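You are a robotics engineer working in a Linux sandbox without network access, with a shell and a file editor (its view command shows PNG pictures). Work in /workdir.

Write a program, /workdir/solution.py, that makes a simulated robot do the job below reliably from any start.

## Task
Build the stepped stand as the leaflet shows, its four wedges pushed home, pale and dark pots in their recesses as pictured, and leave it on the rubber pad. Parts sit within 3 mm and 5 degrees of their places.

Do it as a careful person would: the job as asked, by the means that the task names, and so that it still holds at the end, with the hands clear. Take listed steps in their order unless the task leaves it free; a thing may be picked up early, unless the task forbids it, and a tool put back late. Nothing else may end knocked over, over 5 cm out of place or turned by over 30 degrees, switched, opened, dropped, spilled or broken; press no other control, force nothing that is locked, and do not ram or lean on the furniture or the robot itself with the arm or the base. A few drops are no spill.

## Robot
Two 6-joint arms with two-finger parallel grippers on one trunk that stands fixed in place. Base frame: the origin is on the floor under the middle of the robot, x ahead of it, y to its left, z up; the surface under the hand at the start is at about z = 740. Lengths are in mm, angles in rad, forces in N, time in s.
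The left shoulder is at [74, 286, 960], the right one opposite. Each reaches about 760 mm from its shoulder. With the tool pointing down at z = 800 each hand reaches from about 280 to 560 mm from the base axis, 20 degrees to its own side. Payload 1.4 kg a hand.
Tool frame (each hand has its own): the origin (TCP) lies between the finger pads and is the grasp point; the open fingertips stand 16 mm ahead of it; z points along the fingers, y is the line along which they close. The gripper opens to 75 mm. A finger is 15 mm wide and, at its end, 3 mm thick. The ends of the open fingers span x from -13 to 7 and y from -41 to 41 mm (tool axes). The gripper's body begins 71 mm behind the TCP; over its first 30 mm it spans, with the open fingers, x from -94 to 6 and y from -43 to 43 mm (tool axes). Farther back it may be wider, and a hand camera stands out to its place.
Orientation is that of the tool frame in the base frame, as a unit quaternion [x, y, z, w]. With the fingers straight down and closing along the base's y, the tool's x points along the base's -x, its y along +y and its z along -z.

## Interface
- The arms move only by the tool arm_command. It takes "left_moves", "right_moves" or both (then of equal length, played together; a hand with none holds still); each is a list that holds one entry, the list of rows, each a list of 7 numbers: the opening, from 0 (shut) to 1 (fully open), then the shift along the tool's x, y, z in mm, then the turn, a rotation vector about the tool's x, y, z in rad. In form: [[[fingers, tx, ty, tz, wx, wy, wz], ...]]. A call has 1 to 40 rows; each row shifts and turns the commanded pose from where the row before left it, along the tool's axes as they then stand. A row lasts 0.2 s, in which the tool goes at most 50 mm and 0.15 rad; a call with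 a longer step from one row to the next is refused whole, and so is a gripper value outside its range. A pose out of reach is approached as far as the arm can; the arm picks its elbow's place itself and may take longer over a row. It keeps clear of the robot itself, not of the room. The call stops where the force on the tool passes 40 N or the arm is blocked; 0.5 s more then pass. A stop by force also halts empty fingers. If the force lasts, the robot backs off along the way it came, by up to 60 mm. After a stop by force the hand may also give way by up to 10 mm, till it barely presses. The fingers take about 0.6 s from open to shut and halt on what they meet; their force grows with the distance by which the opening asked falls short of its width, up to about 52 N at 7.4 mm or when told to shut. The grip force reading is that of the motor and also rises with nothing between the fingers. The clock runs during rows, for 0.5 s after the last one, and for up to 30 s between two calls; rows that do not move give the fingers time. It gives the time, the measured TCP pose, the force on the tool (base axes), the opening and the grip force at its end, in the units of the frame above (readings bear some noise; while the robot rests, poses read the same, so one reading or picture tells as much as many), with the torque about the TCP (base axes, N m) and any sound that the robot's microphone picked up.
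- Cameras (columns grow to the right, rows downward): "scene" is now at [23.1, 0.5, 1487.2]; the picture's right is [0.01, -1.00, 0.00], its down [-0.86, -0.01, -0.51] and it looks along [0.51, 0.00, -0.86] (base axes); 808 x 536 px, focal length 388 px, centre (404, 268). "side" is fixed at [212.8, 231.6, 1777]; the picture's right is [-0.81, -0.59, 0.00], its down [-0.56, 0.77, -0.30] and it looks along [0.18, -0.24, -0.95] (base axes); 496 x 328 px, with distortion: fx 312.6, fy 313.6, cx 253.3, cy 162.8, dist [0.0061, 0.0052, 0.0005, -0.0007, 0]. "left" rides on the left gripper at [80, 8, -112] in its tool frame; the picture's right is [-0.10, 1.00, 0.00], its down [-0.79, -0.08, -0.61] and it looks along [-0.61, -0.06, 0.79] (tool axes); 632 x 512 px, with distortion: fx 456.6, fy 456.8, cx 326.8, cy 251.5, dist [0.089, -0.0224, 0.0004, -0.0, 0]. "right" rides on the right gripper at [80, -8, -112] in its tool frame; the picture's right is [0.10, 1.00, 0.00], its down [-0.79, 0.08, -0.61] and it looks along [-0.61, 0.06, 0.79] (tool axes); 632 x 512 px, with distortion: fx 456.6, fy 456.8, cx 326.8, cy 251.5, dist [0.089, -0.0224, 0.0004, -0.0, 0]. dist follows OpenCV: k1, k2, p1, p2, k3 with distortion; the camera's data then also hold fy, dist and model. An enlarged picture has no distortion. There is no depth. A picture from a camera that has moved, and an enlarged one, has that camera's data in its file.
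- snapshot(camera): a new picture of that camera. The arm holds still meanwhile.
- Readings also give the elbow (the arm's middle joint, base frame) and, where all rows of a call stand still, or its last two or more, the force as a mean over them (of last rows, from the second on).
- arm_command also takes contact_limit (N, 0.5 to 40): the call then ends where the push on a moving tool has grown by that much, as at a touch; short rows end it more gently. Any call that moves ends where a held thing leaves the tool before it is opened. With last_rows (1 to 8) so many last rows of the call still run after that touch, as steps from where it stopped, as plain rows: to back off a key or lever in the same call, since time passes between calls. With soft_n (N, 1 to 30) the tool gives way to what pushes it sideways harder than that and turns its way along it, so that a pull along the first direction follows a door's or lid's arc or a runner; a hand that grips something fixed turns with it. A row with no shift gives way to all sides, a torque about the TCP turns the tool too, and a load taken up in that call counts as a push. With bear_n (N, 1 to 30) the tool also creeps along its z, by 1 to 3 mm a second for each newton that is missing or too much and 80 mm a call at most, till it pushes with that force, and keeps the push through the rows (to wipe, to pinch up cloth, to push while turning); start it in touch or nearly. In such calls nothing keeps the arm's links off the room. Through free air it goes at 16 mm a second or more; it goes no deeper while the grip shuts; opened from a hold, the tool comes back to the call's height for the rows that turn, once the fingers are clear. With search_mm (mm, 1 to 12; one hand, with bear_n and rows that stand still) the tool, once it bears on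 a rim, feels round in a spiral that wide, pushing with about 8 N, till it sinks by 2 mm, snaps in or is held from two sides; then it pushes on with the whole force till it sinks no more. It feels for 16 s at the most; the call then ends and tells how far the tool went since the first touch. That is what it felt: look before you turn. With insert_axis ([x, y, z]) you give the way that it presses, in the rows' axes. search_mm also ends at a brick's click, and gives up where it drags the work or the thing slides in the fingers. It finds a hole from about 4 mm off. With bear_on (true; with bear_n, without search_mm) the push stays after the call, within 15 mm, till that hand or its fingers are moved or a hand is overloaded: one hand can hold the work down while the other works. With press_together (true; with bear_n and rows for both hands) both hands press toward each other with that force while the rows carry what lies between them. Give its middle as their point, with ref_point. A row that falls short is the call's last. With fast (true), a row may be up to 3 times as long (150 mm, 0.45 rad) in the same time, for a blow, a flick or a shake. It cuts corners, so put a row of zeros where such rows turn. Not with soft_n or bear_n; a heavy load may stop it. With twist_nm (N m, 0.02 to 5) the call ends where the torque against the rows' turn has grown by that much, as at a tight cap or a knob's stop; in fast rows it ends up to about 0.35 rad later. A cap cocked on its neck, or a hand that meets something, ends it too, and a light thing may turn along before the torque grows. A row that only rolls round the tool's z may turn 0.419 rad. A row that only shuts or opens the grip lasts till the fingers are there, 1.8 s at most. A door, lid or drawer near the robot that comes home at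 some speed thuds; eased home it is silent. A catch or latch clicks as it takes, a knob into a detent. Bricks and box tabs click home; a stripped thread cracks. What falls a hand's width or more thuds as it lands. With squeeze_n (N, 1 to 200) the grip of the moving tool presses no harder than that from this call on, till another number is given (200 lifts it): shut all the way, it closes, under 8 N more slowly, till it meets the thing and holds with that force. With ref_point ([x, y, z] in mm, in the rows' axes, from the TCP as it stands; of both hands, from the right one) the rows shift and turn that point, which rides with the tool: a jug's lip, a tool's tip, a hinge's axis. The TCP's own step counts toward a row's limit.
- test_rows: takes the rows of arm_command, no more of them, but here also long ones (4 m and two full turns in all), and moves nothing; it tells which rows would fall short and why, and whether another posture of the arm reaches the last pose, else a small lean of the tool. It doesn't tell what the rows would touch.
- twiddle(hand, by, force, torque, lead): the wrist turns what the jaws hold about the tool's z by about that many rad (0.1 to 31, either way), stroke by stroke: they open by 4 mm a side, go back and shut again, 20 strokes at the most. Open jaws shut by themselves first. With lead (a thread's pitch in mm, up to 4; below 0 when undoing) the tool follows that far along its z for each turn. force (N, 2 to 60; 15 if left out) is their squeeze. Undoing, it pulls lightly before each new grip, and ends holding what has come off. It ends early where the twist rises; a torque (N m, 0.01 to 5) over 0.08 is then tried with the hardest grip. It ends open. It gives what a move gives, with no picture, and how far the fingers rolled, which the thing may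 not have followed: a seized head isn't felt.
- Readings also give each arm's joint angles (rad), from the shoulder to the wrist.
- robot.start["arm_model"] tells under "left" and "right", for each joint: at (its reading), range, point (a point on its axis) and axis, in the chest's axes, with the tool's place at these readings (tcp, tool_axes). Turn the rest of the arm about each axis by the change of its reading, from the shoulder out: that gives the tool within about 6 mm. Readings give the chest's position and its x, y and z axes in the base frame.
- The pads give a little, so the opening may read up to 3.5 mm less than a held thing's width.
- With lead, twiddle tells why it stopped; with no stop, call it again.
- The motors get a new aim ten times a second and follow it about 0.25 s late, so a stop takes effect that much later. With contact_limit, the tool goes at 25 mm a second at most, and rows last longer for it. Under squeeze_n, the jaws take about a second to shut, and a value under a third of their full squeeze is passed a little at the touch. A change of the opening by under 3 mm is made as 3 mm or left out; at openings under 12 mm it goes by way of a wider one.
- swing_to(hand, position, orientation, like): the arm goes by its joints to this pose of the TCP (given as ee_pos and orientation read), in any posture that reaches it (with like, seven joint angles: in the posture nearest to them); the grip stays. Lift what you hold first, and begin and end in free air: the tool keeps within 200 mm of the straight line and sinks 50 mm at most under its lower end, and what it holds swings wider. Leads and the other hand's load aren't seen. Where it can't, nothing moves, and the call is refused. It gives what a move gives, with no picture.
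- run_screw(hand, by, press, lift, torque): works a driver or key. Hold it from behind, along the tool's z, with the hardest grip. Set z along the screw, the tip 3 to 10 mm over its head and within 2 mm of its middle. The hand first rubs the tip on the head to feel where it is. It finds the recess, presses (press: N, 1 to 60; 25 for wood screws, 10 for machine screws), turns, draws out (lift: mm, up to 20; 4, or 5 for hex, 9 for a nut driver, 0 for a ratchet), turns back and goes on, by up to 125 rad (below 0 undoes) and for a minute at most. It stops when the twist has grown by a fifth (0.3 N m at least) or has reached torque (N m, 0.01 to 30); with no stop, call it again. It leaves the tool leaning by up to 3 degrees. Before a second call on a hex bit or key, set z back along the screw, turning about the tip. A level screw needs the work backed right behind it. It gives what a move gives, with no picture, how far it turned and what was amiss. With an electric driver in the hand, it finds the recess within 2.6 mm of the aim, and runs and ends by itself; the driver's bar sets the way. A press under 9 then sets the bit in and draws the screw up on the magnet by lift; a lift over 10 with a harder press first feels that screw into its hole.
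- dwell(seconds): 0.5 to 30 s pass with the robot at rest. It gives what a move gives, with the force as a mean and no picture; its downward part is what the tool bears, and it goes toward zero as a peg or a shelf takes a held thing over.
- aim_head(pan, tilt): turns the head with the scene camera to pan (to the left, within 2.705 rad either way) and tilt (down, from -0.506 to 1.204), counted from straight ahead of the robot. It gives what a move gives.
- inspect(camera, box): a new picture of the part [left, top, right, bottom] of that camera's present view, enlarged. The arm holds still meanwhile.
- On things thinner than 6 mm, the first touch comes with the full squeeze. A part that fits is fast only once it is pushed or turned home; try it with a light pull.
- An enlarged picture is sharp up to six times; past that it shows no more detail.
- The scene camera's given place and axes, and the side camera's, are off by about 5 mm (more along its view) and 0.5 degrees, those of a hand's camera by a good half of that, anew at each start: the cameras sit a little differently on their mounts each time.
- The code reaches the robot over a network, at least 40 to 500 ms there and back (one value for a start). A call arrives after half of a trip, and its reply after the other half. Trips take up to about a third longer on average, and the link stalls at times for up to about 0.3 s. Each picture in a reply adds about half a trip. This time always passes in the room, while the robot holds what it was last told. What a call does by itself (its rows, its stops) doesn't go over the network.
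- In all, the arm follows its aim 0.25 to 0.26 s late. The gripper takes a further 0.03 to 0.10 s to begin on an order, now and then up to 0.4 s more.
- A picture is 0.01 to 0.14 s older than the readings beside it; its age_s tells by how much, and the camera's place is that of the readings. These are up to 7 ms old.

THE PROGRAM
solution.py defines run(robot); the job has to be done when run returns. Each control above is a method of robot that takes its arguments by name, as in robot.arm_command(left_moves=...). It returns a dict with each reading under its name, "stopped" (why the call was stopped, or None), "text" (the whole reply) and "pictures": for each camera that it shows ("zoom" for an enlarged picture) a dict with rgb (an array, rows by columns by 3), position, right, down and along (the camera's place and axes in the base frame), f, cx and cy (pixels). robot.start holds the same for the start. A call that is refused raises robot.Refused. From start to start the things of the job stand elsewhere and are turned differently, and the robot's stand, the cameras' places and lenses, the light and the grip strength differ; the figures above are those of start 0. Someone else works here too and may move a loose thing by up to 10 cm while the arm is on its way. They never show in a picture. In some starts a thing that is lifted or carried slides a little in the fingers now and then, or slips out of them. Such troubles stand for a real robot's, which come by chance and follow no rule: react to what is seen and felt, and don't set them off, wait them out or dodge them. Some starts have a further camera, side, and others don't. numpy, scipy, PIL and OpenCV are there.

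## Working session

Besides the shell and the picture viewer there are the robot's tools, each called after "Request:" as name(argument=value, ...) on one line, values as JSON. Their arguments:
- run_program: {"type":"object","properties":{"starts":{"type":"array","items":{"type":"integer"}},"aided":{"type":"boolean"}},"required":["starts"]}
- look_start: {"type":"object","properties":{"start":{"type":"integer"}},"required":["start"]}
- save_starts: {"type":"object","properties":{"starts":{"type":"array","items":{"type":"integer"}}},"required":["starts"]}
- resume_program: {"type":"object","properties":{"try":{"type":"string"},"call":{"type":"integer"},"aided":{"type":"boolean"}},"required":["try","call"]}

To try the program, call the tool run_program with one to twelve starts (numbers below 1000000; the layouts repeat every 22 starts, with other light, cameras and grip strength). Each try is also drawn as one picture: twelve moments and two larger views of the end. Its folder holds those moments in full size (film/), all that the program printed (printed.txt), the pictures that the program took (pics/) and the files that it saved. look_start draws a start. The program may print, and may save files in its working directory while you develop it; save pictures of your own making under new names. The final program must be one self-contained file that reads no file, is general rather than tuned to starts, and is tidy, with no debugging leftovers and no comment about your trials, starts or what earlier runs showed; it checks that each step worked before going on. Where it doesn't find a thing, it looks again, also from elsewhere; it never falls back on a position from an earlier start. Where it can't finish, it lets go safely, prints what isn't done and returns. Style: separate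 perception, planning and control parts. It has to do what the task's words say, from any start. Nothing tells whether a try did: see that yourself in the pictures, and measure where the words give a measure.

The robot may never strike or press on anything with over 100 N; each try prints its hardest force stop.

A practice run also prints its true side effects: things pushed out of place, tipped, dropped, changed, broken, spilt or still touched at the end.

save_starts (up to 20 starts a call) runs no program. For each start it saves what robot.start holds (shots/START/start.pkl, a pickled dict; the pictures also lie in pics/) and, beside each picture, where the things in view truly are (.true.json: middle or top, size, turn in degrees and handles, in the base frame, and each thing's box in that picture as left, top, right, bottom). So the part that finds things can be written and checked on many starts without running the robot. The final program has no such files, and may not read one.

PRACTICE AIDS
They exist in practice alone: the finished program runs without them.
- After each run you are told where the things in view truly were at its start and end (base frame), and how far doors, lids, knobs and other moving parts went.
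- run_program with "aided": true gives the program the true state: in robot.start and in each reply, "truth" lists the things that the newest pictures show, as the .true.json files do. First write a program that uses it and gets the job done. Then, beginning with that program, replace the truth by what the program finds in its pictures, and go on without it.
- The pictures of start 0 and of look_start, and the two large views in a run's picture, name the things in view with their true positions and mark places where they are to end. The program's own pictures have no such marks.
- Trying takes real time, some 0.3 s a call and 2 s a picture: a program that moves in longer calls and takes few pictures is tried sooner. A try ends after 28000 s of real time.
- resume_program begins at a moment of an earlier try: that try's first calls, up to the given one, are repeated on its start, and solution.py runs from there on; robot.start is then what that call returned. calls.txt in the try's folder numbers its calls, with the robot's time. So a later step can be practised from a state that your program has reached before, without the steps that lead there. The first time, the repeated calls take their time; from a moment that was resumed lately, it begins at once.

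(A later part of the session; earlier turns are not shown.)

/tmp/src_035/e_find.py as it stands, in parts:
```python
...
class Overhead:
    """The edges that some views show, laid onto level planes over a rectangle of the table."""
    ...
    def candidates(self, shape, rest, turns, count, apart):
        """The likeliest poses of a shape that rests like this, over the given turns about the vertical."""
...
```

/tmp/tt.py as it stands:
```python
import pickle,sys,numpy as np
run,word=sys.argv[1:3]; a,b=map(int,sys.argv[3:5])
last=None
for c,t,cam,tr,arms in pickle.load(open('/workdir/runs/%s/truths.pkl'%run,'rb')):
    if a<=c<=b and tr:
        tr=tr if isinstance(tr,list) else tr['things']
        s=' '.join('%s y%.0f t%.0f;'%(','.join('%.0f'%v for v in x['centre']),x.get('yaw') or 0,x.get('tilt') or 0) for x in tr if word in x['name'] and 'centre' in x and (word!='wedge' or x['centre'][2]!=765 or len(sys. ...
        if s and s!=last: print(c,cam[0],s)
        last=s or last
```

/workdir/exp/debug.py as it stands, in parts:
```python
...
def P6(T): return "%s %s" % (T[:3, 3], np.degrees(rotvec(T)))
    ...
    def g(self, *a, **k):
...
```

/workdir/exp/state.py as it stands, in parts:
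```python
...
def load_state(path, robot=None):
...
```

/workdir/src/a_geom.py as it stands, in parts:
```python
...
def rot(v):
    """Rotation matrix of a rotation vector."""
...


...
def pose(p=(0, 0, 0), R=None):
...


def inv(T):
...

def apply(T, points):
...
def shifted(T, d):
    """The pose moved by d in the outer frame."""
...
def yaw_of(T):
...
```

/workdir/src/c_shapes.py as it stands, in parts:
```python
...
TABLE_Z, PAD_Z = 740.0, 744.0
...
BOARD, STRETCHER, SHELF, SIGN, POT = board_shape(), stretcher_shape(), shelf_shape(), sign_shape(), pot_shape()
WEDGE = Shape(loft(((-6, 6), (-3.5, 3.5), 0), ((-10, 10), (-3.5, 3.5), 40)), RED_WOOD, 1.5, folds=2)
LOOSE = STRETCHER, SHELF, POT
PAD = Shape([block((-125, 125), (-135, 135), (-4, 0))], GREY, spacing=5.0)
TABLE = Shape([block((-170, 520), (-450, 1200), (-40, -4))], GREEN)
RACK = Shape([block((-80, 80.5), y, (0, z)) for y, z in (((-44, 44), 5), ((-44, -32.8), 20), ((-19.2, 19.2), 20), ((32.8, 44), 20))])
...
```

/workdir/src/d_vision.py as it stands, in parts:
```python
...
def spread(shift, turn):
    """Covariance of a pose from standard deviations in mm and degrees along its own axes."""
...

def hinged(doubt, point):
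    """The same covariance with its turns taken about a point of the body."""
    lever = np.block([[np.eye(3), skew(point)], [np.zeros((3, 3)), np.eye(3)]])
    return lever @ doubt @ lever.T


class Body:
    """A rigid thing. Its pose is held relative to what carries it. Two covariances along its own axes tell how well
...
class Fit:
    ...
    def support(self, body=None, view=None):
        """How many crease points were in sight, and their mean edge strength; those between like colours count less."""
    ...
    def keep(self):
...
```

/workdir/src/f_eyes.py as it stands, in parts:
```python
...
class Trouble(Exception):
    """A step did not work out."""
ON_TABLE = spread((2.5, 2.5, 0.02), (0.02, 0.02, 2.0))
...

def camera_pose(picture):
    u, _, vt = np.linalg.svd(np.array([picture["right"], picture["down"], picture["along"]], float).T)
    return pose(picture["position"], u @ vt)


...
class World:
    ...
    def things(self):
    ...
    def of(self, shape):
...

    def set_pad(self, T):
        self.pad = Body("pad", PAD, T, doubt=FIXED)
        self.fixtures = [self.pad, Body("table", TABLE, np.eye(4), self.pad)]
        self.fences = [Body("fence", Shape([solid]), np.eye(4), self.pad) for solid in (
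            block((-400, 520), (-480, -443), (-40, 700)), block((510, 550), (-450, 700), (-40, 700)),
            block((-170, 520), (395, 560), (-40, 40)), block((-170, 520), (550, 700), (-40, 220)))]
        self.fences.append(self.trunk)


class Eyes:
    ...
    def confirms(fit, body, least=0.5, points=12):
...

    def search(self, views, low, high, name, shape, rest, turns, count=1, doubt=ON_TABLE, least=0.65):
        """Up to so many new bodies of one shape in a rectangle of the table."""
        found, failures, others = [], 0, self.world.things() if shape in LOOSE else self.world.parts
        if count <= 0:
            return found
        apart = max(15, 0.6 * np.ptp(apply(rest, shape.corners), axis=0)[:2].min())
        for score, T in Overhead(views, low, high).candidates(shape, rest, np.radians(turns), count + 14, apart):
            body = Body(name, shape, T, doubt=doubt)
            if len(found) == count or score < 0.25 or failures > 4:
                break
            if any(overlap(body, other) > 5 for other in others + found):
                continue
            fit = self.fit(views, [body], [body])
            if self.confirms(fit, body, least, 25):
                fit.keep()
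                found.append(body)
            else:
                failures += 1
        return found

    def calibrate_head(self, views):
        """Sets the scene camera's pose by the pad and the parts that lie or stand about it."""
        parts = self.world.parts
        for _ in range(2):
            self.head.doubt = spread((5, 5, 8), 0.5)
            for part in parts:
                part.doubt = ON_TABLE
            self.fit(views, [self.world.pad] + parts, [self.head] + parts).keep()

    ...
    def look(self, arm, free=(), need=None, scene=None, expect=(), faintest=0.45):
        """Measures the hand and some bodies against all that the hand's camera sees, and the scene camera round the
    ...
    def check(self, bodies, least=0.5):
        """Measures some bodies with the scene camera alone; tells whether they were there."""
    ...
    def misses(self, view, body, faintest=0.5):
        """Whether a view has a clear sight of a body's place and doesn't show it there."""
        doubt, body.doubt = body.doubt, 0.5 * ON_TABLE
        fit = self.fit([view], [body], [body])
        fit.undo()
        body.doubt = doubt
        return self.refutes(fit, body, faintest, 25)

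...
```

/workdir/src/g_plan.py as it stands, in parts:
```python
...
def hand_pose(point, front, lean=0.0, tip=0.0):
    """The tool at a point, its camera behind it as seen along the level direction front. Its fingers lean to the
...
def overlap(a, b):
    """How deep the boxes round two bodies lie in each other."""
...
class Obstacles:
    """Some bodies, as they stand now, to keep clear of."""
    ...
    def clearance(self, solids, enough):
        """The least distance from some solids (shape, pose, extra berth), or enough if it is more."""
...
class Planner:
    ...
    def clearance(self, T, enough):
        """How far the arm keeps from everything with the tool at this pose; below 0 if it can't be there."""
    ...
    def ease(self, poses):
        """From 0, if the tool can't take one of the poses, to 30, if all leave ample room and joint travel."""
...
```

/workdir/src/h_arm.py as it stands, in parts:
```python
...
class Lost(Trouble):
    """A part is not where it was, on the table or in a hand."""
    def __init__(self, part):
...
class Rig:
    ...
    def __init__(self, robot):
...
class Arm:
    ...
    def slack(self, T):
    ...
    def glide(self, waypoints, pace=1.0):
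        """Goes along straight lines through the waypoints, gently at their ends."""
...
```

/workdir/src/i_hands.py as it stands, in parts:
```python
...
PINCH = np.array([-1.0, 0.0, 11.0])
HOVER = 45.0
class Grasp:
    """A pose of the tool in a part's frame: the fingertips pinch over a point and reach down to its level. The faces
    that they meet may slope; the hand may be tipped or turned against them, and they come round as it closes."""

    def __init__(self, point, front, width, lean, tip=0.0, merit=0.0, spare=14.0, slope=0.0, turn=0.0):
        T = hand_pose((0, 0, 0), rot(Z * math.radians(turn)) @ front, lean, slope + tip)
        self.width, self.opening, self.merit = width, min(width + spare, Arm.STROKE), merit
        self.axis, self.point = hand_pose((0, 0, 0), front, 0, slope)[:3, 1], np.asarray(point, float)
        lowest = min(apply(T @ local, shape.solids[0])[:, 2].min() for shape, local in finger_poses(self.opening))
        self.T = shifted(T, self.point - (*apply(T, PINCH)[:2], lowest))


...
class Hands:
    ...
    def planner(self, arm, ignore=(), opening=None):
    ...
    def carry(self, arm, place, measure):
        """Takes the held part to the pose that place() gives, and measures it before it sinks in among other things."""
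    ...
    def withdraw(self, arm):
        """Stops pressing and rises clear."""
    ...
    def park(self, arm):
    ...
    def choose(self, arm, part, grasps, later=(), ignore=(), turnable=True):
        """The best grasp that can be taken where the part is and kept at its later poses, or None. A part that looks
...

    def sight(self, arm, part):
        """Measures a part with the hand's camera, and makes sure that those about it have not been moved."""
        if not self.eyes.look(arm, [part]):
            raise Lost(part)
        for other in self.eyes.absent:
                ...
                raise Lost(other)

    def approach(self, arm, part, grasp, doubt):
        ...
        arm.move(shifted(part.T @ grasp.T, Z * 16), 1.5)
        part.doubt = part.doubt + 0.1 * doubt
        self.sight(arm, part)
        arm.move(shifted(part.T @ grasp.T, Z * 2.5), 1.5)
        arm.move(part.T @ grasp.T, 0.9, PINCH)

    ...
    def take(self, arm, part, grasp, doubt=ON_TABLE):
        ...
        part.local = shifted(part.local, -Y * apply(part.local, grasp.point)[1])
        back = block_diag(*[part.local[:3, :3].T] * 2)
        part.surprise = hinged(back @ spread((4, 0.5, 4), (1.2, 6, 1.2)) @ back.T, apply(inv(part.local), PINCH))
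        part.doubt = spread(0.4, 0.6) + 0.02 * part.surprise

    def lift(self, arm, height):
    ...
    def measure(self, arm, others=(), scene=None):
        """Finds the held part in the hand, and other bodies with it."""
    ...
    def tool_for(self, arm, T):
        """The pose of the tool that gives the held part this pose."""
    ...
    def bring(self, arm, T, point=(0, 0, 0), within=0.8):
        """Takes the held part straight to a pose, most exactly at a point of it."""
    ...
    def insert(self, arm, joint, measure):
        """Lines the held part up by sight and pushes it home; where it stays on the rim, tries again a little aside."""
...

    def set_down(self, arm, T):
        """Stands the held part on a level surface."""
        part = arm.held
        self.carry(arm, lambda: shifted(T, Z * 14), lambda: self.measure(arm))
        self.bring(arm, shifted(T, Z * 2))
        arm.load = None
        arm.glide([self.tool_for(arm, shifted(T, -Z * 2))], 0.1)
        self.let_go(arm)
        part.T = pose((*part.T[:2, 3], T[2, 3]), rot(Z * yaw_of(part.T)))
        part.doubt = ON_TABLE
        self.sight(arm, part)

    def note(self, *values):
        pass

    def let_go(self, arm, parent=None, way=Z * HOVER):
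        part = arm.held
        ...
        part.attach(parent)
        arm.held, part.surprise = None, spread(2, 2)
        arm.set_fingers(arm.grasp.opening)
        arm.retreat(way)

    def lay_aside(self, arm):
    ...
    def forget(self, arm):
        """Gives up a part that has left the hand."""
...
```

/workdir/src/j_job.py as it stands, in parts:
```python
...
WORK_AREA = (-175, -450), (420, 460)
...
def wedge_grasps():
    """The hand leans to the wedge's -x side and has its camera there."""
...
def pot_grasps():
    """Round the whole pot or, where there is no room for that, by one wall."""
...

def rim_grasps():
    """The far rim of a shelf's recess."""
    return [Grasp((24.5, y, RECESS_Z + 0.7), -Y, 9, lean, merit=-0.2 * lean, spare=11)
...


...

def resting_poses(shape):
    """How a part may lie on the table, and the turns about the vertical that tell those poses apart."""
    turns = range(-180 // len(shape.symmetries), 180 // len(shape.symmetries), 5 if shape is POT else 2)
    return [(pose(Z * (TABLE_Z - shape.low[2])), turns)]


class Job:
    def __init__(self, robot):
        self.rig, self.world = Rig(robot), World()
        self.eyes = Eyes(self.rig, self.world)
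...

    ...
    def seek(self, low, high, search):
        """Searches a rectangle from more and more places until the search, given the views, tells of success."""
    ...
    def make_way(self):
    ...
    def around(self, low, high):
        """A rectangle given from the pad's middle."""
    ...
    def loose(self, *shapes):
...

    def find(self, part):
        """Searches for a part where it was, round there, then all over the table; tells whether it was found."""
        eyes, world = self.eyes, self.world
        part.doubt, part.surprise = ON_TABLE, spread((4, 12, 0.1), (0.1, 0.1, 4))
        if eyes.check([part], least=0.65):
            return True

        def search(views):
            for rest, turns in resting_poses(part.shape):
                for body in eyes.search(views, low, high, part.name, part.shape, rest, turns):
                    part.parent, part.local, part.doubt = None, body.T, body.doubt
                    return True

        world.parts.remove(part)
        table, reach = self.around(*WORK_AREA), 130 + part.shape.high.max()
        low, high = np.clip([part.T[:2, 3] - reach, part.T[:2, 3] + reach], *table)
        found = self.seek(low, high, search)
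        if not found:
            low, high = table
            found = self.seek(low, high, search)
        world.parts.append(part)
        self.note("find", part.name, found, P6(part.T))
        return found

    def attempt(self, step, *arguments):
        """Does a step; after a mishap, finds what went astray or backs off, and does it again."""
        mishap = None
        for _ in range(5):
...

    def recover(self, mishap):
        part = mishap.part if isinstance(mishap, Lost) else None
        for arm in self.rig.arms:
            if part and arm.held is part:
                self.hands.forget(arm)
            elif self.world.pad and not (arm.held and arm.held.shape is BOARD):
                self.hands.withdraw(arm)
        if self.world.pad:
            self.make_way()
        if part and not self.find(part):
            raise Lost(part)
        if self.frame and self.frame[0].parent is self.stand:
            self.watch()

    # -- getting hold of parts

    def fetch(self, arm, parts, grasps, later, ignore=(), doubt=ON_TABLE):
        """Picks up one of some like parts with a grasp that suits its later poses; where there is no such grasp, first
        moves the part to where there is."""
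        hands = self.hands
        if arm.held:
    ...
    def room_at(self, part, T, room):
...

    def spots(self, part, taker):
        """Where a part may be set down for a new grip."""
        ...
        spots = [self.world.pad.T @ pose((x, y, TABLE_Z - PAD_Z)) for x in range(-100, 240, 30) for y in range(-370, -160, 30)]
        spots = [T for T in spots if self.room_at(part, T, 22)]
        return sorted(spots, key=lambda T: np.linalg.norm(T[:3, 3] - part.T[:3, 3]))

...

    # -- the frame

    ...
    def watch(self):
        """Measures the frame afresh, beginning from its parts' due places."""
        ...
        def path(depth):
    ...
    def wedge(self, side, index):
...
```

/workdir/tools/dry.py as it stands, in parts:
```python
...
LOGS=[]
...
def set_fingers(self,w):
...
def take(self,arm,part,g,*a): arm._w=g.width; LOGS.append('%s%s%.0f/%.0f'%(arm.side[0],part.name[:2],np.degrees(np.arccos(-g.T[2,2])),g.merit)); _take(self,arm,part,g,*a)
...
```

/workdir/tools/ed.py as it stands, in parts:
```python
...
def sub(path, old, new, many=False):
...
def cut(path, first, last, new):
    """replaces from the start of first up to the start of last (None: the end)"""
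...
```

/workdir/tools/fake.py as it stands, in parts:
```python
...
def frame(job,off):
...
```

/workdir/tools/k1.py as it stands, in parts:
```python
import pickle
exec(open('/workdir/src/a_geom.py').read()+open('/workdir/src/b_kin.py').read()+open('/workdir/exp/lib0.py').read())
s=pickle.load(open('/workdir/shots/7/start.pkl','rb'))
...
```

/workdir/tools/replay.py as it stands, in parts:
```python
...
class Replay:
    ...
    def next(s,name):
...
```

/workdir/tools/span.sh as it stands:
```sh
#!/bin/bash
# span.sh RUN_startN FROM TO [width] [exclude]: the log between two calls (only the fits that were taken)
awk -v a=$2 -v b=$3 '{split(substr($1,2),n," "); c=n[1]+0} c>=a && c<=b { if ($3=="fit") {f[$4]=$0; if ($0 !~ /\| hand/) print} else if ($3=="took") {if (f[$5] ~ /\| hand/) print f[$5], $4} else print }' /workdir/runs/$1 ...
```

```bash
cd /workdir && N=60 tools/span.sh 044_start33 429 441 170 '> (route|choose|attempt)|chose|route'; grep -n "" runs/044_start33/calls.txt | sed -n '436,440p' | cut -c1-200
```

```text
[429] r 40 at [338.6 -26.5 836.6] miss [0.5 0.9 -0.2] F [-1.7 -1.5 0.5] o 5.60
[430] r 2 at [338.6 -26.5 836.6] miss [0.5 0.9 -0.2] F [0.4 -0.7 -0.4] o 5.60
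[431] fit 224 383/0.69 | hand 52/0.78 d[0.7 -0.4 -1.4] [-0.1 -0.1 0.2]; wedge 52/0.78 d[0.7 0.1 -0.3] [0.1 -0.2 -0.1] calm
[432] r 4 at [337.6 -25.2 824.6] miss [1.5 -0.2 -0.2] F [0.6 0 0.6] o 5.60
[433] r 3 at [336.9 -25.7 823.4] miss [2.1 0.2 1 ] F [0.7 -0.4 2.1] o 5.60
[434] r 3 at [337.8 -25.1 824.1] miss [1.3 -0.3 0.3] F [-0.1 -0.5 -0.1] o 5.60
[435] r 3 at [341.1 -25.5 824.8] miss [-2 0 -0.4] F [-1.4 0 1.1] o 5.60
[436] r 5 at [341.5 -25.1 823.3] miss [-2.5 -0.3 -2.9] F [-0.5 -1 2.1] o 5.60
[436] > let_go right
[437] r 2 at [341.5 -25 823.3] miss [0.1 -0.1 -0.1] F [0.3 0.1 1.4] o 5.60
[438] r 1 at [341.5 -24.9 823.4] miss [0.1 -0.2 -0.1] F [-0.5 -0.4 -0.6] o 18.80
[439] r 7 at [341.1 -24.8 866.6] miss [0.4 -0.1 1.8] F [-0.5 0.2 -0.9] o 18.80 heard: thud
[440] fit 226 551/0.63 | hand 0/0.00 d[0.3 -0.3 -0.2] [0.1 -0.1 0 ]; wedge 85/0.03 d[-0.5 -1.9 -0 ] [0 -0 -0.1] calm
[440] TROUBLE the wedge went astray [342.7 -17.2 777.1] [0 0 90.7] 
[440] > recover 
[441] l 2 at [296.4 398.7 1001.6] miss [1.9 0.7 -0.1] F [0.7 0.1 0.5] o 18.80
436:436 768.9 s arm_command
437:437 770.1 s arm_command
438:438 771.3 s arm_command
439:439 773.5 s arm_command
440:440 773.8 s snapshot
```

```bash
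cd /workdir && python3 /tmp/tt.py 044_start32 board 440 530 | head -12;  N=24 tools/span.sh 044_start26 272 300 150 '> (route|choose|attempt|rev|rec|watch|fetch|easi)|chose|route|pot [0-9]|\]  *[rl] [0-9]|stand'
```

```text
440 r 408,-143,848 y-5 t88; 408,38,847 y-6 t85;
443 r 408,-142,848 y-5 t88; 408,38,847 y-6 t85;
444 s 408,-142,848 y-5 t88; 409,38,847 y-6 t85;
446 r 409,-141,849 y-5 t87; 409,38,847 y-6 t85;
455 r 407,-141,847 y-6 t88; 409,39,847 y-6 t85;
462 s 406,-133,885 y-4 t83; 412,47,848 y-3 t77;
469 r 417,-141,889 y-2 t82; 413,39,851 y0 t77;
477 s 419,-138,886 y-2 t79; 411,39,849 y0 t76;
483 r 421,-138,887 y-1 t79; 409,39,847 y1 t75;
491 s 420,-139,884 y0 t79; 406,37,845 y2 t76;
497 r 421,-139,888 y0 t79; 408,38,847 y2 t75;
499 r 421,-139,888 y0 t79; 408,38,846 y2 t75;
[272] fit 153 333/0.78 | hand 0/0.00 d[1.2 1.4 1.2] [-0.4 0.3 0.3]; wedge 37/0.86 d[0.9 0.1 0 ] [1.3 -0.2 -0.4] calm
[276] fit 155 234/0.64 | hand 0/0.00 d[-0.1 -0.2 -0.1] [0.1 0.1 0.1]; wedge 11/0.35 d[-0.1 0 0 ] [0.1 0.4 0 ] calm
[276] TROUBLE the wedge went astray [580.8 -267.3 745 ] [0.7 -0.5 -1.4] 
[281] > find wedge
[282] fit 157 84/0.81 | wedge 84/0.81 d[-1 0.7 -0 ] [-0 0 -0.6]
[282] fit 158 84/0.81 | wedge 84/0.81 d[-1 0.6 -0 ] [-0 0 -0.6]
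[283] watch [415.2 -24 744 ] [-0 -0 0.3] [-0 -86 0] [0 -0 -0.4] 0.84 [-0.4 86.6 0 ] [-0.1 -0 -0.4] 0.85
[283] > wedge 
[285] watch [415.2 -24 744 ] [-0 -0 0.3] [-0 -86 0] [0 -0 -0.4] 0.83 [-0.4 86.6 0 ] [-0.1 -0 -0.4] 0.85
[285] > take right wedge 
[287] fit 169 379/0.80 | hand 0/0.00 d[0.6 0.6 0.1] [-0 0 -0.1]; wedge 72/0.85 d[0.8 -0.2 -0 ] [-0 -0.2 2.3] calm
[289] fit 171 235/0.67 | hand 0/0.00 d[-0.2 -0.1 0.1] [0.1 0.2 0.2]; wedge 15/0.50 d[-0.1 -0.1 0 ] [0.1 0.3 0.1] calm
[289] TROUBLE the wedge went astray [580.7 -266.9 745 ] [0.7 -0.7 0.4] 
[294] > find wedge
[295] fit 173 84/0.79 | wedge 84/0.79 d[-0.6 0.3 -0 ] [-0 0 -2]
[295] fit 174 84/0.80 | wedge 84/0.80 d[-0.6 0.2 -0 ] [-0 0 -2.2]
[296] watch [415.2 -24 744 ] [-0 -0 0.3] [-0 -86 0] [0 -0 -0.4] 0.85 [-0.4 86.6 0 ] [-0.1 -0 -0.4] 0.85
[296] > wedge 
[298] watch [415.2 -24 744 ] [-0 -0 0.2] [-0 -86 0] [0 -0 -0.4] 0.84 [-0.4 86.6 0 ] [-0.1 -0 -0.4] 0.85
[298] > take right wedge 
[300] fit 185 360/0.80 | hand 0/0.00 d[0.5 0.2 0.1] [-0.1 0.1 -0.1]; wedge 59/0.82 d[0.8 -0.6 -0 ] [-0.5 0 0.9] calm
```

```bash
cd /workdir && cat src/a_geom.py | sed -n 1,74p | grep -n "^def \|^import\|^from" ; cat tools/fake.py
```

```text
1:import contextlib
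2:import functools
3:import itertools
4:import math
6:import cv2
7:import numpy as np
8:from scipy.linalg import block_diag
9:from scipy.sparse.csgraph import dijkstra
10:from scipy.spatial import ConvexHull
11:from scipy.spatial.distance import cdist
12:from scipy.spatial.transform import Rotation
17:def unit(v):
22:def rot(v):
27:def rotvec(R):
31:def pose(p=(0, 0, 0), R=None):
39:def inv(T):
44:def apply(T, points):
48:def shifted(T, d):
53:def turned(T, w, about):
59:def gap(A, B):
64:def between(A, B, s):
69:def yaw_of(T):
73:def wrap(a, period=2 * math.pi):
from scene import *
LAY=pickle.load(open('/workdir/tools/layouts.pkl','rb'))
class FakeRobot:
    def __init__(s,st): s.start=pickle.load(open('/workdir/shots/%d/start.pkl'%st,'rb'))
def put(arm,T):
    arm.q=arm.posture(T); arm.read=arm.kin.forward(arm.q); arm.calibration.follow(arm.q,arm.read); arm.refresh()
def fake(st):
    job=Job(FakeRobot(st)); w=job.world; L=LAY[st]; p=L['p']; S=truth_scene(st)
    w.set_pad(pose((*p,744)))
    w.parts+=[Body('board',BOARD,b.T) for b in S['board']]+[Body('shelf',SHELF,T) for _,T in L['sh']]+[Body('stretcher',STRETCHER,T) for _,T in L['sr']]+[Body('pot',POT,T) for _,T in L['po']]
    w.parts+=[Body('wedge',WEDGE,b.T) for b in S['wedge']]+[Body('sign',SIGN,pose((p[0]+175,p[1],745)))]
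    w.fixtures+=[Body('rack',RACK,pose((p[0]-16,p[1]-205,740))),Body('wh',WEDGE_HOLDER,pose((p[0]+155,p[1]-310,740))),Body('sh',SIGN_HOLDER,pose((p[0]+175,p[1],740))),Body('leaflet',LEAFLET,pose((p[0]+255,p[1]+30,740)))]
    for a in job.rig.arms: put(a,job.hands.rest_pose(a))
    return job
def frame(job,off):
    w=job.world; S=w.pad.T@pose((*off,0))
    for b,s in zip(w.of(BOARD),(-1,1)): b.T=S@pose(Y*s*BOARD_Y)
    for b,x in zip(w.of(STRETCHER),MORTISE_X): b.T=S@pose((x,0,27))
    return S
```

```bash
cd /workdir && cp -r src old/src_044 && python3 - <<'E'
exec(open('/workdir/tools/ed.py').read())
A='/workdir/src/a_geom.py'
print(open(A).read()[-420:])
sub(V,'''def hinged(doubt, point):''','''def along(doubt, T):
    """A covariance that is given along the outer axes, along those of a pose."""
    back = block_diag(*[T[:3, :3].T] * 2)
    return back @ doubt @ back.T


def hinged(doubt, point):''')
sub(I,'''        back = block_diag(*[part.local[:3, :3].T] * 2)
        part.surprise = hinged(back @ spread((4, 0.5, 4), (1.2, 6, 1.2)) @ back.T, apply(inv(part.local), PINCH))
''','''        part.surprise = hinged(along(spread((4, 0.5, 4), (1.2, 6, 1.2)), part.local), apply(inv(part.local), PINCH))
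''')
# perception
sub(F,'''def camera_pose(picture):''','''def fallen(T):
    return T[2, 2] < 0.7


def resting_doubt(T):
    """How well the pose of a part that rests on the table is known at first sight."""
    return along(spread((2.5, 2.5, 0.7), (1, 1, 3)), T) if fallen(T) else ON_TABLE


def camera_pose(picture):''')
sub(F,'''    def set_pad(self, T):''','''    def rise(self, point):
        """How far over the table a part rests whose middle is at a point."""
        return (PAD_Z - TABLE_Z) * bool(self.pad and (np.abs(apply(inv(self.pad.T), point)) < PAD.high)[:2].all())

    def set_pad(self, T):''')
cut(F,'''    def search(self, views''','''    def calibrate_head''','''    def search(self, views, low, high, name, shape, rest, turns, count=1, least=0.65):
        """Up to so many new bodies of one shape in a rectangle of the table."""
        found, failures, others = [], 0, self.world.things() if shape in (*LOOSE, WEDGE) else self.world.parts
        if count <= 0:
            return found
        apart = max(15, 0.6 * np.ptp(apply(rest, shape.corners), axis=0)[:2].min())
        for score, T in Overhead(views, low, high).candidates(shape, rest, np.radians(turns), count + 14, apart):
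            body = Body(name, shape, shifted(T, Z * self.world.rise(apply(T, shape.middle))), doubt=resting_doubt(T))
            if len(found) == count or score < 0.25 or failures > 4:
                break
            if any(overlap(body, other) > 5 for other in others + found):
                continue
            fit = self.fit(views, [body], [body])
            if self.confirms(fit, body, least, 25):
                fit.keep()
                found.append(body)
            else:
                failures += 1
        return found

''')
sub(F,'''body.doubt, 0.5 * ON_TABLE''','''body.doubt, 0.5 * resting_doubt(body.T)''')
# hands
sub(I,'''    def __init__(self, point, front, width, lean, tip=0.0, merit=0.0, spare=14.0, slope=0.0, turn=0.0):''','''    def __init__(self, point, front, width, lean, tip=0.0, merit=0.0, spare=14.0, slope=0.0, turn=0.0, frame=np.eye(4)):''')
sub(I,'''they meet may slope; the hand may be tipped or turned against them, and they come round as it closes."""''','''they meet may slope; the hand may be tipped or turned against them, and they come round as it closes. All that
    may be given in another frame that the part bears."""''')
sub(I,'''        self.axis, self.point = hand_pose((0, 0, 0), front, 0, slope)[:3, 1], np.asarray(point, float)
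''','''        self.axis, self.point = (frame @ hand_pose((0, 0, 0), front, 0, slope))[:3, 1], apply(frame, point)
''')
sub(I,'''        self.T = shifted(T, self.point - (*apply(T, PINCH)[:2], lowest))''','''        self.T = frame @ shifted(T, np.subtract(point, (*apply(T, PINCH)[:2], lowest)))''')
sub(I,'''    def sight(self, arm, part):
        """Measures a part with the hand's camera, and makes sure that those about it have not been moved."""
        if not self.eyes.look(arm, [part]):
''','''    def sight(self, arm, part, hidden=False):
        """Measures a part with the hand's camera, where the fingers may hide it, and makes sure that those about it have
        not been moved."""
        if not self.eyes.look(arm, [part], [] if hidden else [part], expect=[part]):
''')
sub(I,'''        part.doubt = part.doubt + 0.1 * doubt
        self.sight(arm, part)
''','''        part.doubt = part.doubt + 0.1 * doubt
        self.sight(arm, part, hidden=True)
''')
cut(I,'''    def set_down(self, arm, T):''','''    def note(self''','''    def set_down(self, arm, T):
        """Sets the held part on a level surface, and lets it settle between the fingers."""
        part = arm.held
        self.carry(arm, lambda: shifted(T, Z * 14), lambda: self.measure(arm))
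        self.bring(arm, shifted(T, Z * 3))
        arm.load = None
        arm.glide([self.tool_for(arm, shifted(T, -Z * 2))], 0.1)
        self.let_go(arm, gently=True)
        part.T = pose((*part.T[:2, 3], T[2, 3]), rot(Z * yaw_of(part.T @ inv(T))) @ T[:3, :3])
        part.doubt = resting_doubt(T)
        self.sight(arm, part)

''')
sub(I,'''    def let_go(self, arm, parent=None, way=Z * HOVER):''','''    def let_go(self, arm, parent=None, way=Z * HOVER, gently=False):''')
sub(I,'''        arm.held, part.surprise = None, spread(2, 2)
''','''        arm.held, part.surprise = None, spread(2, 2)
        if gently:
            arm.set_fingers(arm.grasp.width + 5.5)
''')
# job
cut(J,'''def rim_grasps():''','''    """The far rim''','''def lying(shape):
    """The pose of a pot or a wedge that lies on its side on the plane z = 0, with its top towards +x."""
    R = rot(Y * math.radians(83.8)) if shape is POT else rot(Y * math.pi / 2) @ rot(Z * math.pi / 2)
    return pose(-Z * (shape.solids @ R[2]).min(), R)


@functools.cache
def fallen_grasps(shape):
    """Across a pot or a wedge that lies on its side; the fingers slant towards its foot by as much as need be."""
    point, width, turns = ((37, 0, 14), 46, (0, 14, -14)) if shape is POT else ((29, 0, 1.2), 18, (0,))
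    return [Grasp(point, sense * X, width, -sense * slant, 0, -0.1 * abs(slant - 45) - 0.4 * abs(turn), 18, 0, turn,
                  inv(lying(shape))) for sense in (1, -1) for slant in range(-60, 75, 6) for turn in turns]


def rim_grasps():
''')
cut(J,'''def resting_poses(shape):''','''class Job:''','''def resting_poses(shape):
    """How a part may rest on the table, and the turns about the vertical that tell those poses apart."""
    upright, half = pose(Z * (TABLE_Z - shape.low[2])), 180 // len(shape.symmetries)
    if shape in (POT, WEDGE):
        return [(upright, range(-half, half, 5)), (shifted(lying(shape), Z * TABLE_Z), range(-180, 180, 5))]
    return [(upright, range(-half, half, 2))]


''')
cut(J,'''    def find(self, part):''','''    def attempt(''','''    def find(self, part):
        """Searches for a part where it was, round there, then all over the table; tells whether it was found."""
        eyes, world = self.eyes, self.world
        part.doubt, part.surprise = resting_doubt(part.T), along(spread((4, 12, 0.1), (0.1, 0.1, 4)), part.T)
        if eyes.check([part], least=0.65):
            return True

        def search(views):
            bodies = [body for rest, turns in resting_poses(part.shape)
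                      for body in eyes.search(views, low, high, part.name, part.shape, rest, turns, least=0.7)]
            if bodies:
                body = max(bodies, key=lambda body: eyes.fit(views, [body], [body]).support()[1])
                part.parent, part.local, part.doubt = None, body.T, body.doubt
            return bool(bodies)

        world.parts.remove(part)
        table, reach = self.around(*WORK_AREA), 130 + part.shape.high.max()
        low, high = np.clip([part.T[:2, 3] - reach, part.T[:2, 3] + reach], *table)
        try:
            if not self.seek(low, high, search):
                low, high = table
                return self.seek(low, high, search)
            return True
        finally:
            world.parts.append(part)

''')
cut(J,'''    def recover(self, mishap):''','''    # -- getting hold''','''    def recover(self, mishap):
        part = mishap.part if isinstance(mishap, Lost) else None
        for arm in self.rig.arms:
            if part and arm.held is part:
                self.hands.forget(arm)
        if self.world.pad:
            for arm in self.rig.arms:
                if not (arm.held and arm.held.shape is BOARD):
                    self.hands.withdraw(arm)
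            self.make_way()
        if self.frame and self.frame[0].parent is self.stand:
            self.watch()
        if part and not self.find(part):
            raise Lost(part)
        self.note("found", part and P6(part.T))
        for part in self.loose(POT, WEDGE):
            if not part.parent:
                self.stand_up(part)

''')
cut(J,'''    def spots(self, part, taker):''','''    # -- the frame''','''    def free_places(self, part, side=-1):
        """Where there is room on the table at one side of the pad, the nearest place first."""
        places = [self.world.pad.T @ pose((x, side * y, TABLE_Z - PAD_Z))
                  for x in range(-100, 240, 30) for y in range(190, 400, 30)]
        places = [T for T in places if self.room_at(part, T, 22 if part.shape is POT else 40)]
        return sorted(places, key=lambda T: np.linalg.norm(T[:3, 3] - part.T[:3, 3]))

    def spots(self, part, taker):
        """Where a part may be set down for a new grip."""
        if part.shape is not WEDGE:
            return self.free_places(part)
        spots = [self.frame[2 + index].T @ pose((0, y, 6), rot(Z * math.radians(turn)))
                 for index, y, turn in ((1, 0, 0), (0, 0, 90), (0, 40, -30), (0, 0, 0))]
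        return spots[taker is self.right:]

    def choose_at(self, spot, arm, part, *needs):
        """The grasp that a hand would choose if a part were at a spot."""
        holder, start, part.parent, part.local = part.parent, part.local, None, spot
        grasp = self.hands.choose(arm, part, *needs)
        part.parent, part.local = holder, start
        return grasp

    def nearer_arms(self, part):
        return self.rig.arms[::1 if part.T[1, 3] > self.world.pad.T[1, 3] + 60 else -1]

    def pass_on(self, taker, part, grasps, later, ignore, doubt):
        """Sets a part down where a hand can take it the way it is needed."""
        hands = self.hands
        giver = self.right if self.right.held else self.nearer_arms(part)[0]
        self.make_way()
        for spot in self.spots(part, taker):
            second = self.choose_at(spot, taker, part, grasps, later, ignore)
            if second and giver.held:
                first = hands.planner(giver, ignore).ease([hands.tool_for(giver, shifted(spot, 2 * Z))])
            else:
                first = second and hands.choose(giver, part, wedge_grasps() if part.shape is WEDGE else grasps,
                                                [shifted(spot, 2 * Z)], ignore)
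            if first:
                break
        else:
            raise Trouble("the %s can't be brought to its place" % part.name)
        if not giver.held:
            hands.take(giver, part, first, doubt)
            hands.lift(giver, 25)
        hands.set_down(giver, spot)
        if taker is not giver:
            hands.park(giver)

    def ways_up(self, part):
        """Each hand, grasp and spot for standing a fallen part up; then those for laying it where that can be done."""
        grasps, usual = fallen_grasps(part.shape), pot_grasps() if part.shape is POT else wedge_grasps()
        turns = [pose(R=rot(Z * k * math.pi / 4)) for k in range(8)]
        for rest, arm in itertools.product((np.eye(4), lying(part.shape)), self.nearer_arms(part)):
            means = [grasp for grasp in grasps if self.hands.choose(arm, part, [grasp])]
            for place, turn in itertools.product(self.free_places(part, arm.sign)[:40:2] if means else (), turns):
                spot = place @ turn @ rest
                grasp = self.hands.choose(arm, part, means, [shifted(spot, 2 * Z)])
                if fallen(spot):
                    grasp = grasp and any(self.choose_at(spot, arm, part, grasps, [shifted(place @ T, 2 * Z)])
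                                          for T in turns[::2]) and grasp
                elif grasp and not self.choose_at(spot, arm, part, usual):
                    continue
                if grasp:
                    yield arm, grasp, spot

    def stand_up(self, part):
        for _ in range(3):
            if not fallen(part.T):
                return
            for arm, grasp, spot in itertools.islice(self.ways_up(part), 1):
                self.hands.take(arm, part, grasp, resting_doubt(part.T))
                self.hands.lift(arm, 25)
                self.hands.set_down(arm, spot)
                self.hands.park(arm)
        raise Trouble("the %s can't be stood up" % part.name)

''')
E
cat > tools/falls.py <<'E'
"""Dry planning of standing fallen parts up. falls.py RUN CALL SHAPE N"""
from dry import *
def one(run,call,shape,seed):
    job=load_state('/workdir/runs/%s/state_%s.pkl'%(run,call)); w=job.world; w.trunk=w.fences[-1]; rng=np.random.default_rng(seed); LOGS.clear()
    job.eyes.scene_view=lambda *a:None; job.eyes.absent=[]
    job.make_way()
    part=job.loose(shape)[0]; home=part.T[:2,3]
    while True:
        c=home if rng.random()<0.7 or shape is POT else w.pad.T[:2,3]
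        p=c+rng.normal(0,60,2); T=pose((*p,TABLE_Z+w.rise((*p,0))),rot(Z*rng.uniform(-3.14,3.14)))@lying(shape)
        if Obstacles([b for b in w.things()+w.fences if b is not part and b.shape not in (TABLE,PAD)]).clearance([(shape,T,0)],2)>1.9 and p[0]>w.pad.T[0,3]-160: break
    part.T=T; t=time.time(); job.done=0
    try:
        job.stand_up(part); res='up at %s'%np.round(part.T[:2,3])
        if shape is WEDGE:
            for o in job.loose(WEDGE):
                if o is not part: w.parts.remove(o)
            job.wedge(*[(-1,0),(1,0),(-1,1),(1,1)][len([b for b in job.used if b.shape is WEDGE])]); res+=' in'
    except Trouble as e: res='FAIL %s'%e
    print(seed,np.round(p),'top to %.0f'%np.degrees(math.atan2(T[1,2],T[0,2])),'%.0fs'%(time.time()-t),res,' '.join(LOGS),flush=True)
run,call,shape,n=sys.argv[1:5]
for s in range(int(n)): one(run,call,globals()[shape],s)
E
grep STATE runs/044_start35/log.txt | sed 's/ [0-9]*s\] STATE//' | tr '\n' ' '
```

```text
ut), R @ T[:3, :3])


def gap(A, B):
    """Shift and turn, in the outer frame, that take pose A to pose B."""
    return B[:3, 3] - A[:3, 3], rotvec(B[:3, :3] @ A[:3, :3].T)


def between(A, B, s):
    d, w = gap(A, B)
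    return pose(A[:3, 3] + s * d, rot(s * w) @ A[:3, :3])


def yaw_of(T):
    return math.atan2(T[1, 0], T[0, 0])


def wrap(a, period=2 * math.pi):
    return (a + period / 2) % period - period / 2

[0 start_up step 0 [25 survey step 1 [31 warm_up step 2 [40 first_board step 3 [58 stretcher 59.50 step 4 [100 stretcher -64.50 step 5 [158 second_board step 6 [183 thread_on step 7 [234 close_frame step 8 [257 find_wedges step 9 [260 wedge -1 0 step 10 [313 wedge 1 0 step 11 [386 wedge -1 1 step 12 [465 wedge 1 1 step 13 [586 shelf 0 step 14 [651 shelf 1 step 15 [713 shelf 2 step 16 [819 sign step 17 [941 sort_pots step 18 [943 pot 0 1 step 19 [976 pot 0 -1 step 20 [1010 pot 1 1 step 21 [1042 pot 1 -1 step 22 [1076 pot 2 1 step 23 [1109 pot 2 -1 step 24 [1143 inspect step 25 
```

```bash
cd /workdir/tools && (timeout 550 python3 falls.py 044_start35 260 WEDGE 16 > /tmp/f1.txt 2>&1 & timeout 550 python3 falls.py 044_start35 976 POT 16 > /tmp/f2.txt 2>&1; wait); cut -c1-170 /tmp/f1.txt /tmp/f2.txt
```

```text
0 [ 447. -403.] top to -179 4s FAIL the wedge can't be stood up 
1 [ 572. -346.] top to 161 1s FAIL the wedge can't be stood up 
2 [ 491. -390.] top to -147 4s FAIL the wedge can't be stood up 
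3 [566. -93.] top to 6 3s FAIL the wedge can't be stood up 
4 [382. -92.] top to -8 1s FAIL the wedge can't be stood up 
5 [ 288. -121.] top to -77 1s FAIL the wedge can't be stood up 
6 [ 613. -348.] top to 126 4s FAIL the wedge can't be stood up 
7 [ 463. -362.] top to 116 1s FAIL the wedge can't be stood up 
8 [ 443. -447.] top to 104 3s FAIL the wedge can't be stood up 
9 [340. -81.] top to 150 1s FAIL the wedge can't be stood up 
10 [ 324. -153.] top to -126 1s FAIL the wedge can't be stood up 
11 [ 604. -292.] top to -170 4s FAIL the wedge can't be stood up 
12 [ 585. -321.] top to -115 5s FAIL the wedge can't be stood up 
13 [ 546. -256.] top to -179 1s FAIL the wedge can't be stood up 
14 [ 598. -363.] top to 78 1s FAIL the wedge can't be stood up 
15 [ 584. -401.] top to 124 4s FAIL the wedge can't be stood up 
0 [ 371. -453.] top to -28 11s FAIL a place is out of reach rpo119/-14
1 [ 439. -458.] top to 161 13s FAIL a place is out of reach rpo55/-7
2 [ 459. -497.] top to -160 6s FAIL the pot can't be stood up 
3 [ 237. -453.] top to 30 4s up at [ 268. -417.] rpo66/-8 rpo32/-7
4 [ 405. -464.] top to -8 6s up at [ 448. -476.] rpo78/-10 rpo38/-6
5 [ 486. -466.] top to 124 4s up at [ 448. -476.] rpo36/-0
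6 [ 497. -631.] top to -45 2s FAIL the pot can't be stood up 
7 [ 331. -474.] top to 116 2s FAIL the pot can't be stood up 
8 [ 474. -432.] top to -87 2s FAIL the pot can't be stood up 
9 [ 363. -452.] top to 150 2s FAIL the pot can't be stood up 
10 [ 310. -442.] top to 96 3s FAIL the pot can't be stood up 
11 [ 472. -404.] top to -170 4s up at [ 448. -476.] rpo38/-6
12 [ 453. -433.] top to -115 12s FAIL a place is out of reach rpo119/-14
13 [ 433. -436.] top to -33 8s up at [ 448. -476.] rpo78/-10 rpo38/-6
14 [ 465. -476.] top to 78 3s up at [ 448. -476.] rpo49/-7 rpo38/-6
15 [ 359. -446.] top to -56 9s FAIL a place is out of reach rpo124/-14
```

```bash
cd /workdir/tools && cat > /tmp/d.py <<'E'
import sys; sys.path.insert(0,'/workdir/tools')
from dry import *
job=load_state('/workdir/runs/044_start35/state_260.pkl'); w=job.world; w.trunk=w.fences[-1]; job.make_way()
part=job.loose(WEDGE)[0]; print(w.pad.T[:3,3],[np.round(b.T[:2,3]) for b in w.of(POT)], len(job.free_places(part)))
for b in w.of(POT): w.parts.remove(b)
arm=job.right; pl=job.hands.planner(arm,[part]); pl.opening=36
G=fallen_grasps(WEDGE); n=len(G)//2
print('lying: rows top direction; columns slant -60..72 for sense +,-')
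for p in ((430,-430),):
  for yaw in range(-180,180,45):
    T=pose((*p,740),rot(Z*math.radians(yaw)))@lying(WEDGE)
    s=''.join('#' if pl.ease([shifted(T@g.T,3*Z),shifted(T@g.T,45*Z)]) else '.' if arm.slack(T@g.T)>0.06 else ' ' for g in G); print('%4d |%s|%s|'%(yaw,s[:n],s[n:]))
  print('upright')
  for yaw in range(-180,180,45):
    T=pose((*p,742),rot(Z*math.radians(yaw)))
    s=''.join('#' if pl.ease([T@g.T]) else '.' if arm.slack(T@g.T)>0.06 else ' ' for g in G); print('%4d |%s|%s|'%(yaw,s[:n],s[n:]))
E
python3 /tmp/d.py
```

```text
[ 367.   -106.53  744.  ] [array([ 243., -409.]), array([ 390., -478.]), array([ 366., -401.]), array([ 644., -449.]), array([ 274., -490.]), array([ 513., -300.])] 3
lying: rows top direction; columns slant -60..72 for sense +,-
-180 |                       |     ...############.  |
-135 |        ##.............|  ......###............|
 -90 |...######.........     |.....####.....         |
 -45 |...#######....         |                       |
   0 |.############.         |                       |
  45 |.....########....      |........##             |
  90 |     ...########.......| ........########..... |
 135 |                       |     ...##########.... |
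upright
-180 |                     ..|                  .....|
-135 |                       |                      .|
 -90 |                       |                      #|
 -45 |                       |                  ..###|
   0 |             ....######|           ........####|
  45 |              ..#######|                       |
  90 |              .########|                       |
 135 |           ............|           ............|
```

```bash
cd /workdir && python3 - <<'E'
exec(open('/workdir/tools/ed.py').read())
sub(J,"self.room_at(part, T, 22 if part.shape is POT else 40)]","self.room_at(part, T, 22)]")
cut(J,'''    def ways_up(self, part):''','''    def stand_up(self, part):''','''    def ways_up(self, part):
        """Each hand, grasp and spot for standing a fallen part up; then those for laying it where that can be done."""
        grasps, usual = fallen_grasps(part.shape), pot_grasps() if part.shape is POT else wedge_grasps()
        turns = [pose(R=rot(Z * k * math.pi / 6)) for k in range(12)]

        def stands(start, means, place):
            spots = (place @ turn for turn in turns)
            ways = ((self.choose_at(start, arm, part, means, above(spot)), spot) for spot in spots)
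            return next(((grasp, spot) for grasp, spot in ways if grasp and self.choose_at(spot, arm, part, usual)), None)

        for at_once, arm in itertools.product((True, False), self.nearer_arms(part)):
            means = [grasp for grasp in grasps if self.hands.choose(arm, part, [grasp])]
            tops = [b.T @ pose(Z * b.shape.high[2]) for b in self.world.of(RACK) + self.frame[2:] if part.shape is WEDGE]
            for place in (tops[1:] + self.free_places(part, arm.sign)[::2] + tops[:1]) * bool(means):
                if at_once:
                    way = stands(part.T, means, place)
                    if way:
                        yield arm, self.hands.choose(arm, part, [way[0]], above(way[1])), way[1]
                    continue
                for spot in (place @ turn @ lying(part.shape) for turn in turns[3:10]):
                    grasp = self.hands.choose(arm, part, means, above(spot))
                    if grasp and stands(spot, grasps, place):
                        yield arm, grasp, spot

''')
sub(J,'''def resting_poses(shape):''','''def above(spot):
    """The poses of a part on its way down to a spot."""
    return [shifted(spot, Z * up) for up in (2, 25)]


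def resting_poses(shape):''')
sub(J,"ease([hands.tool_for(giver, shifted(spot, 2 * Z))])","ease([hands.tool_for(giver, T) for T in above(spot)])")
sub(J,"""else grasps,
                                                [shifted(spot, 2 * Z)], ignore)""","""else grasps,
                                                above(spot), ignore)""")
E
cd tools; (timeout 570 python3 falls.py 044_start35 260 WEDGE 16 > /tmp/f1.txt 2>&1 & timeout 570 python3 falls.py 044_start35 976 POT 16 > /tmp/f2.txt 2>&1; wait); cut -c1-150 /tmp/f1.txt /tmp/f2.txt
```

```text
0 [ 447. -403.] top to -179 19s up at [ 293. -125.] in rwe66/-2 rwe36/-1 rwe22/-1 rwe38/-1
1 [ 572. -346.] top to 161 1s FAIL the wedge can't be stood up 
2 [ 491. -390.] top to -147 18s up at [ 293. -125.] in rwe66/-2 rwe36/-1 rwe22/-1 rwe38/-1
3 [566. -93.] top to 6 15s FAIL the wedge can't be stood up 
4 [382. -92.] top to -8 1s FAIL the wedge can't be stood up 
5 [ 288. -121.] top to -77 1s FAIL the wedge can't be stood up 
6 [ 613. -348.] top to 126 18s up at [ 293. -125.] in rwe66/-2 rwe36/-1 rwe22/-1 rwe38/-1
7 [ 463. -362.] top to 116 1s FAIL the wedge can't be stood up 
8 [ 443. -447.] top to 104 14s up at [ 293. -125.] in rwe72/-3 rwe36/-1 rwe22/-1 rwe38/-1
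9 [340. -81.] top to 150 1s FAIL the wedge can't be stood up 
10 [ 324. -153.] top to -126 1s FAIL the wedge can't be stood up 
11 [ 604. -292.] top to -170 21s up at [ 293. -125.] in rwe66/-2 rwe36/-1 rwe22/-1 rwe38/-1
12 [ 585. -321.] top to -115 21s up at [ 293. -125.] in rwe66/-2 rwe36/-1 rwe22/-1 rwe38/-1
13 [ 546. -256.] top to -179 1s FAIL the wedge can't be stood up 
14 [ 598. -363.] top to 78 1s FAIL the wedge can't be stood up 
15 [ 584. -401.] top to 124 19s up at [ 293. -125.] in rwe72/-3 rwe36/-1 rwe22/-1 rwe38/-1
0 [ 371. -453.] top to -28 16s FAIL a place is out of reach rpo101/-12
1 [ 439. -458.] top to 161 40s up at [ 598. -356.] rpo66/-3 rpo36/-0
2 [ 459. -497.] top to -160 15s FAIL the pot can't be stood up 
3 [ 237. -453.] top to 30 3s up at [ 268. -417.] rpo66/-8 rpo61/-8
4 [ 405. -464.] top to -8 9s up at [ 448. -476.] rpo78/-10 rpo42/-0
5 [ 486. -466.] top to 124 4s up at [ 448. -476.] rpo42/-0
6 [ 497. -631.] top to -45 3s FAIL the pot can't be stood up 
7 [ 331. -474.] top to 116 3s FAIL the pot can't be stood up 
8 [ 474. -432.] top to -87 3s FAIL the pot can't be stood up 
9 [ 363. -452.] top to 150 3s FAIL the pot can't be stood up 
10 [ 310. -442.] top to 96 3s FAIL the pot can't be stood up 
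11 [ 472. -404.] top to -170 2s FAIL a place is out of reach rpo32/-7
12 [ 453. -433.] top to -115 16s up at [ 448. -476.] rpo101/-12 rpo43/-6
13 [ 433. -436.] top to -33 13s up at [ 448. -476.] rpo78/-10 rpo42/-0
14 [ 465. -476.] top to 78 6s up at [ 448. -476.] rpo49/-7 rpo42/-0
15 [ 359. -446.] top to -56 11s FAIL a place is out of reach rpo124/-14
```

```bash
cd /workdir/tools && sed -i "s/except Trouble as e: res='FAIL %s'%e/except Trouble as e: res='FAIL %s %s'%(e,[f.name for f in traceback.extract_tb(e.__traceback__)][1:])/; s/^for s in range(int(n)): /for s in (map(int,n.split(',')) if ',' in n else range(int(n))): /" falls.py && timeout 300 python3 falls.py 044_start35 976 POT 11,15 | cut -c1-220
```

```text
11 [ 472. -404.] top to -170 2s FAIL a place is out of reach ['stand_up', 'set_down', 'carry', 'travel', 'route'] rpo32/-7
15 [ 359. -446.] top to -56 11s FAIL a place is out of reach ['stand_up', 'set_down', 'carry', 'travel', 'route'] rpo124/-14
```

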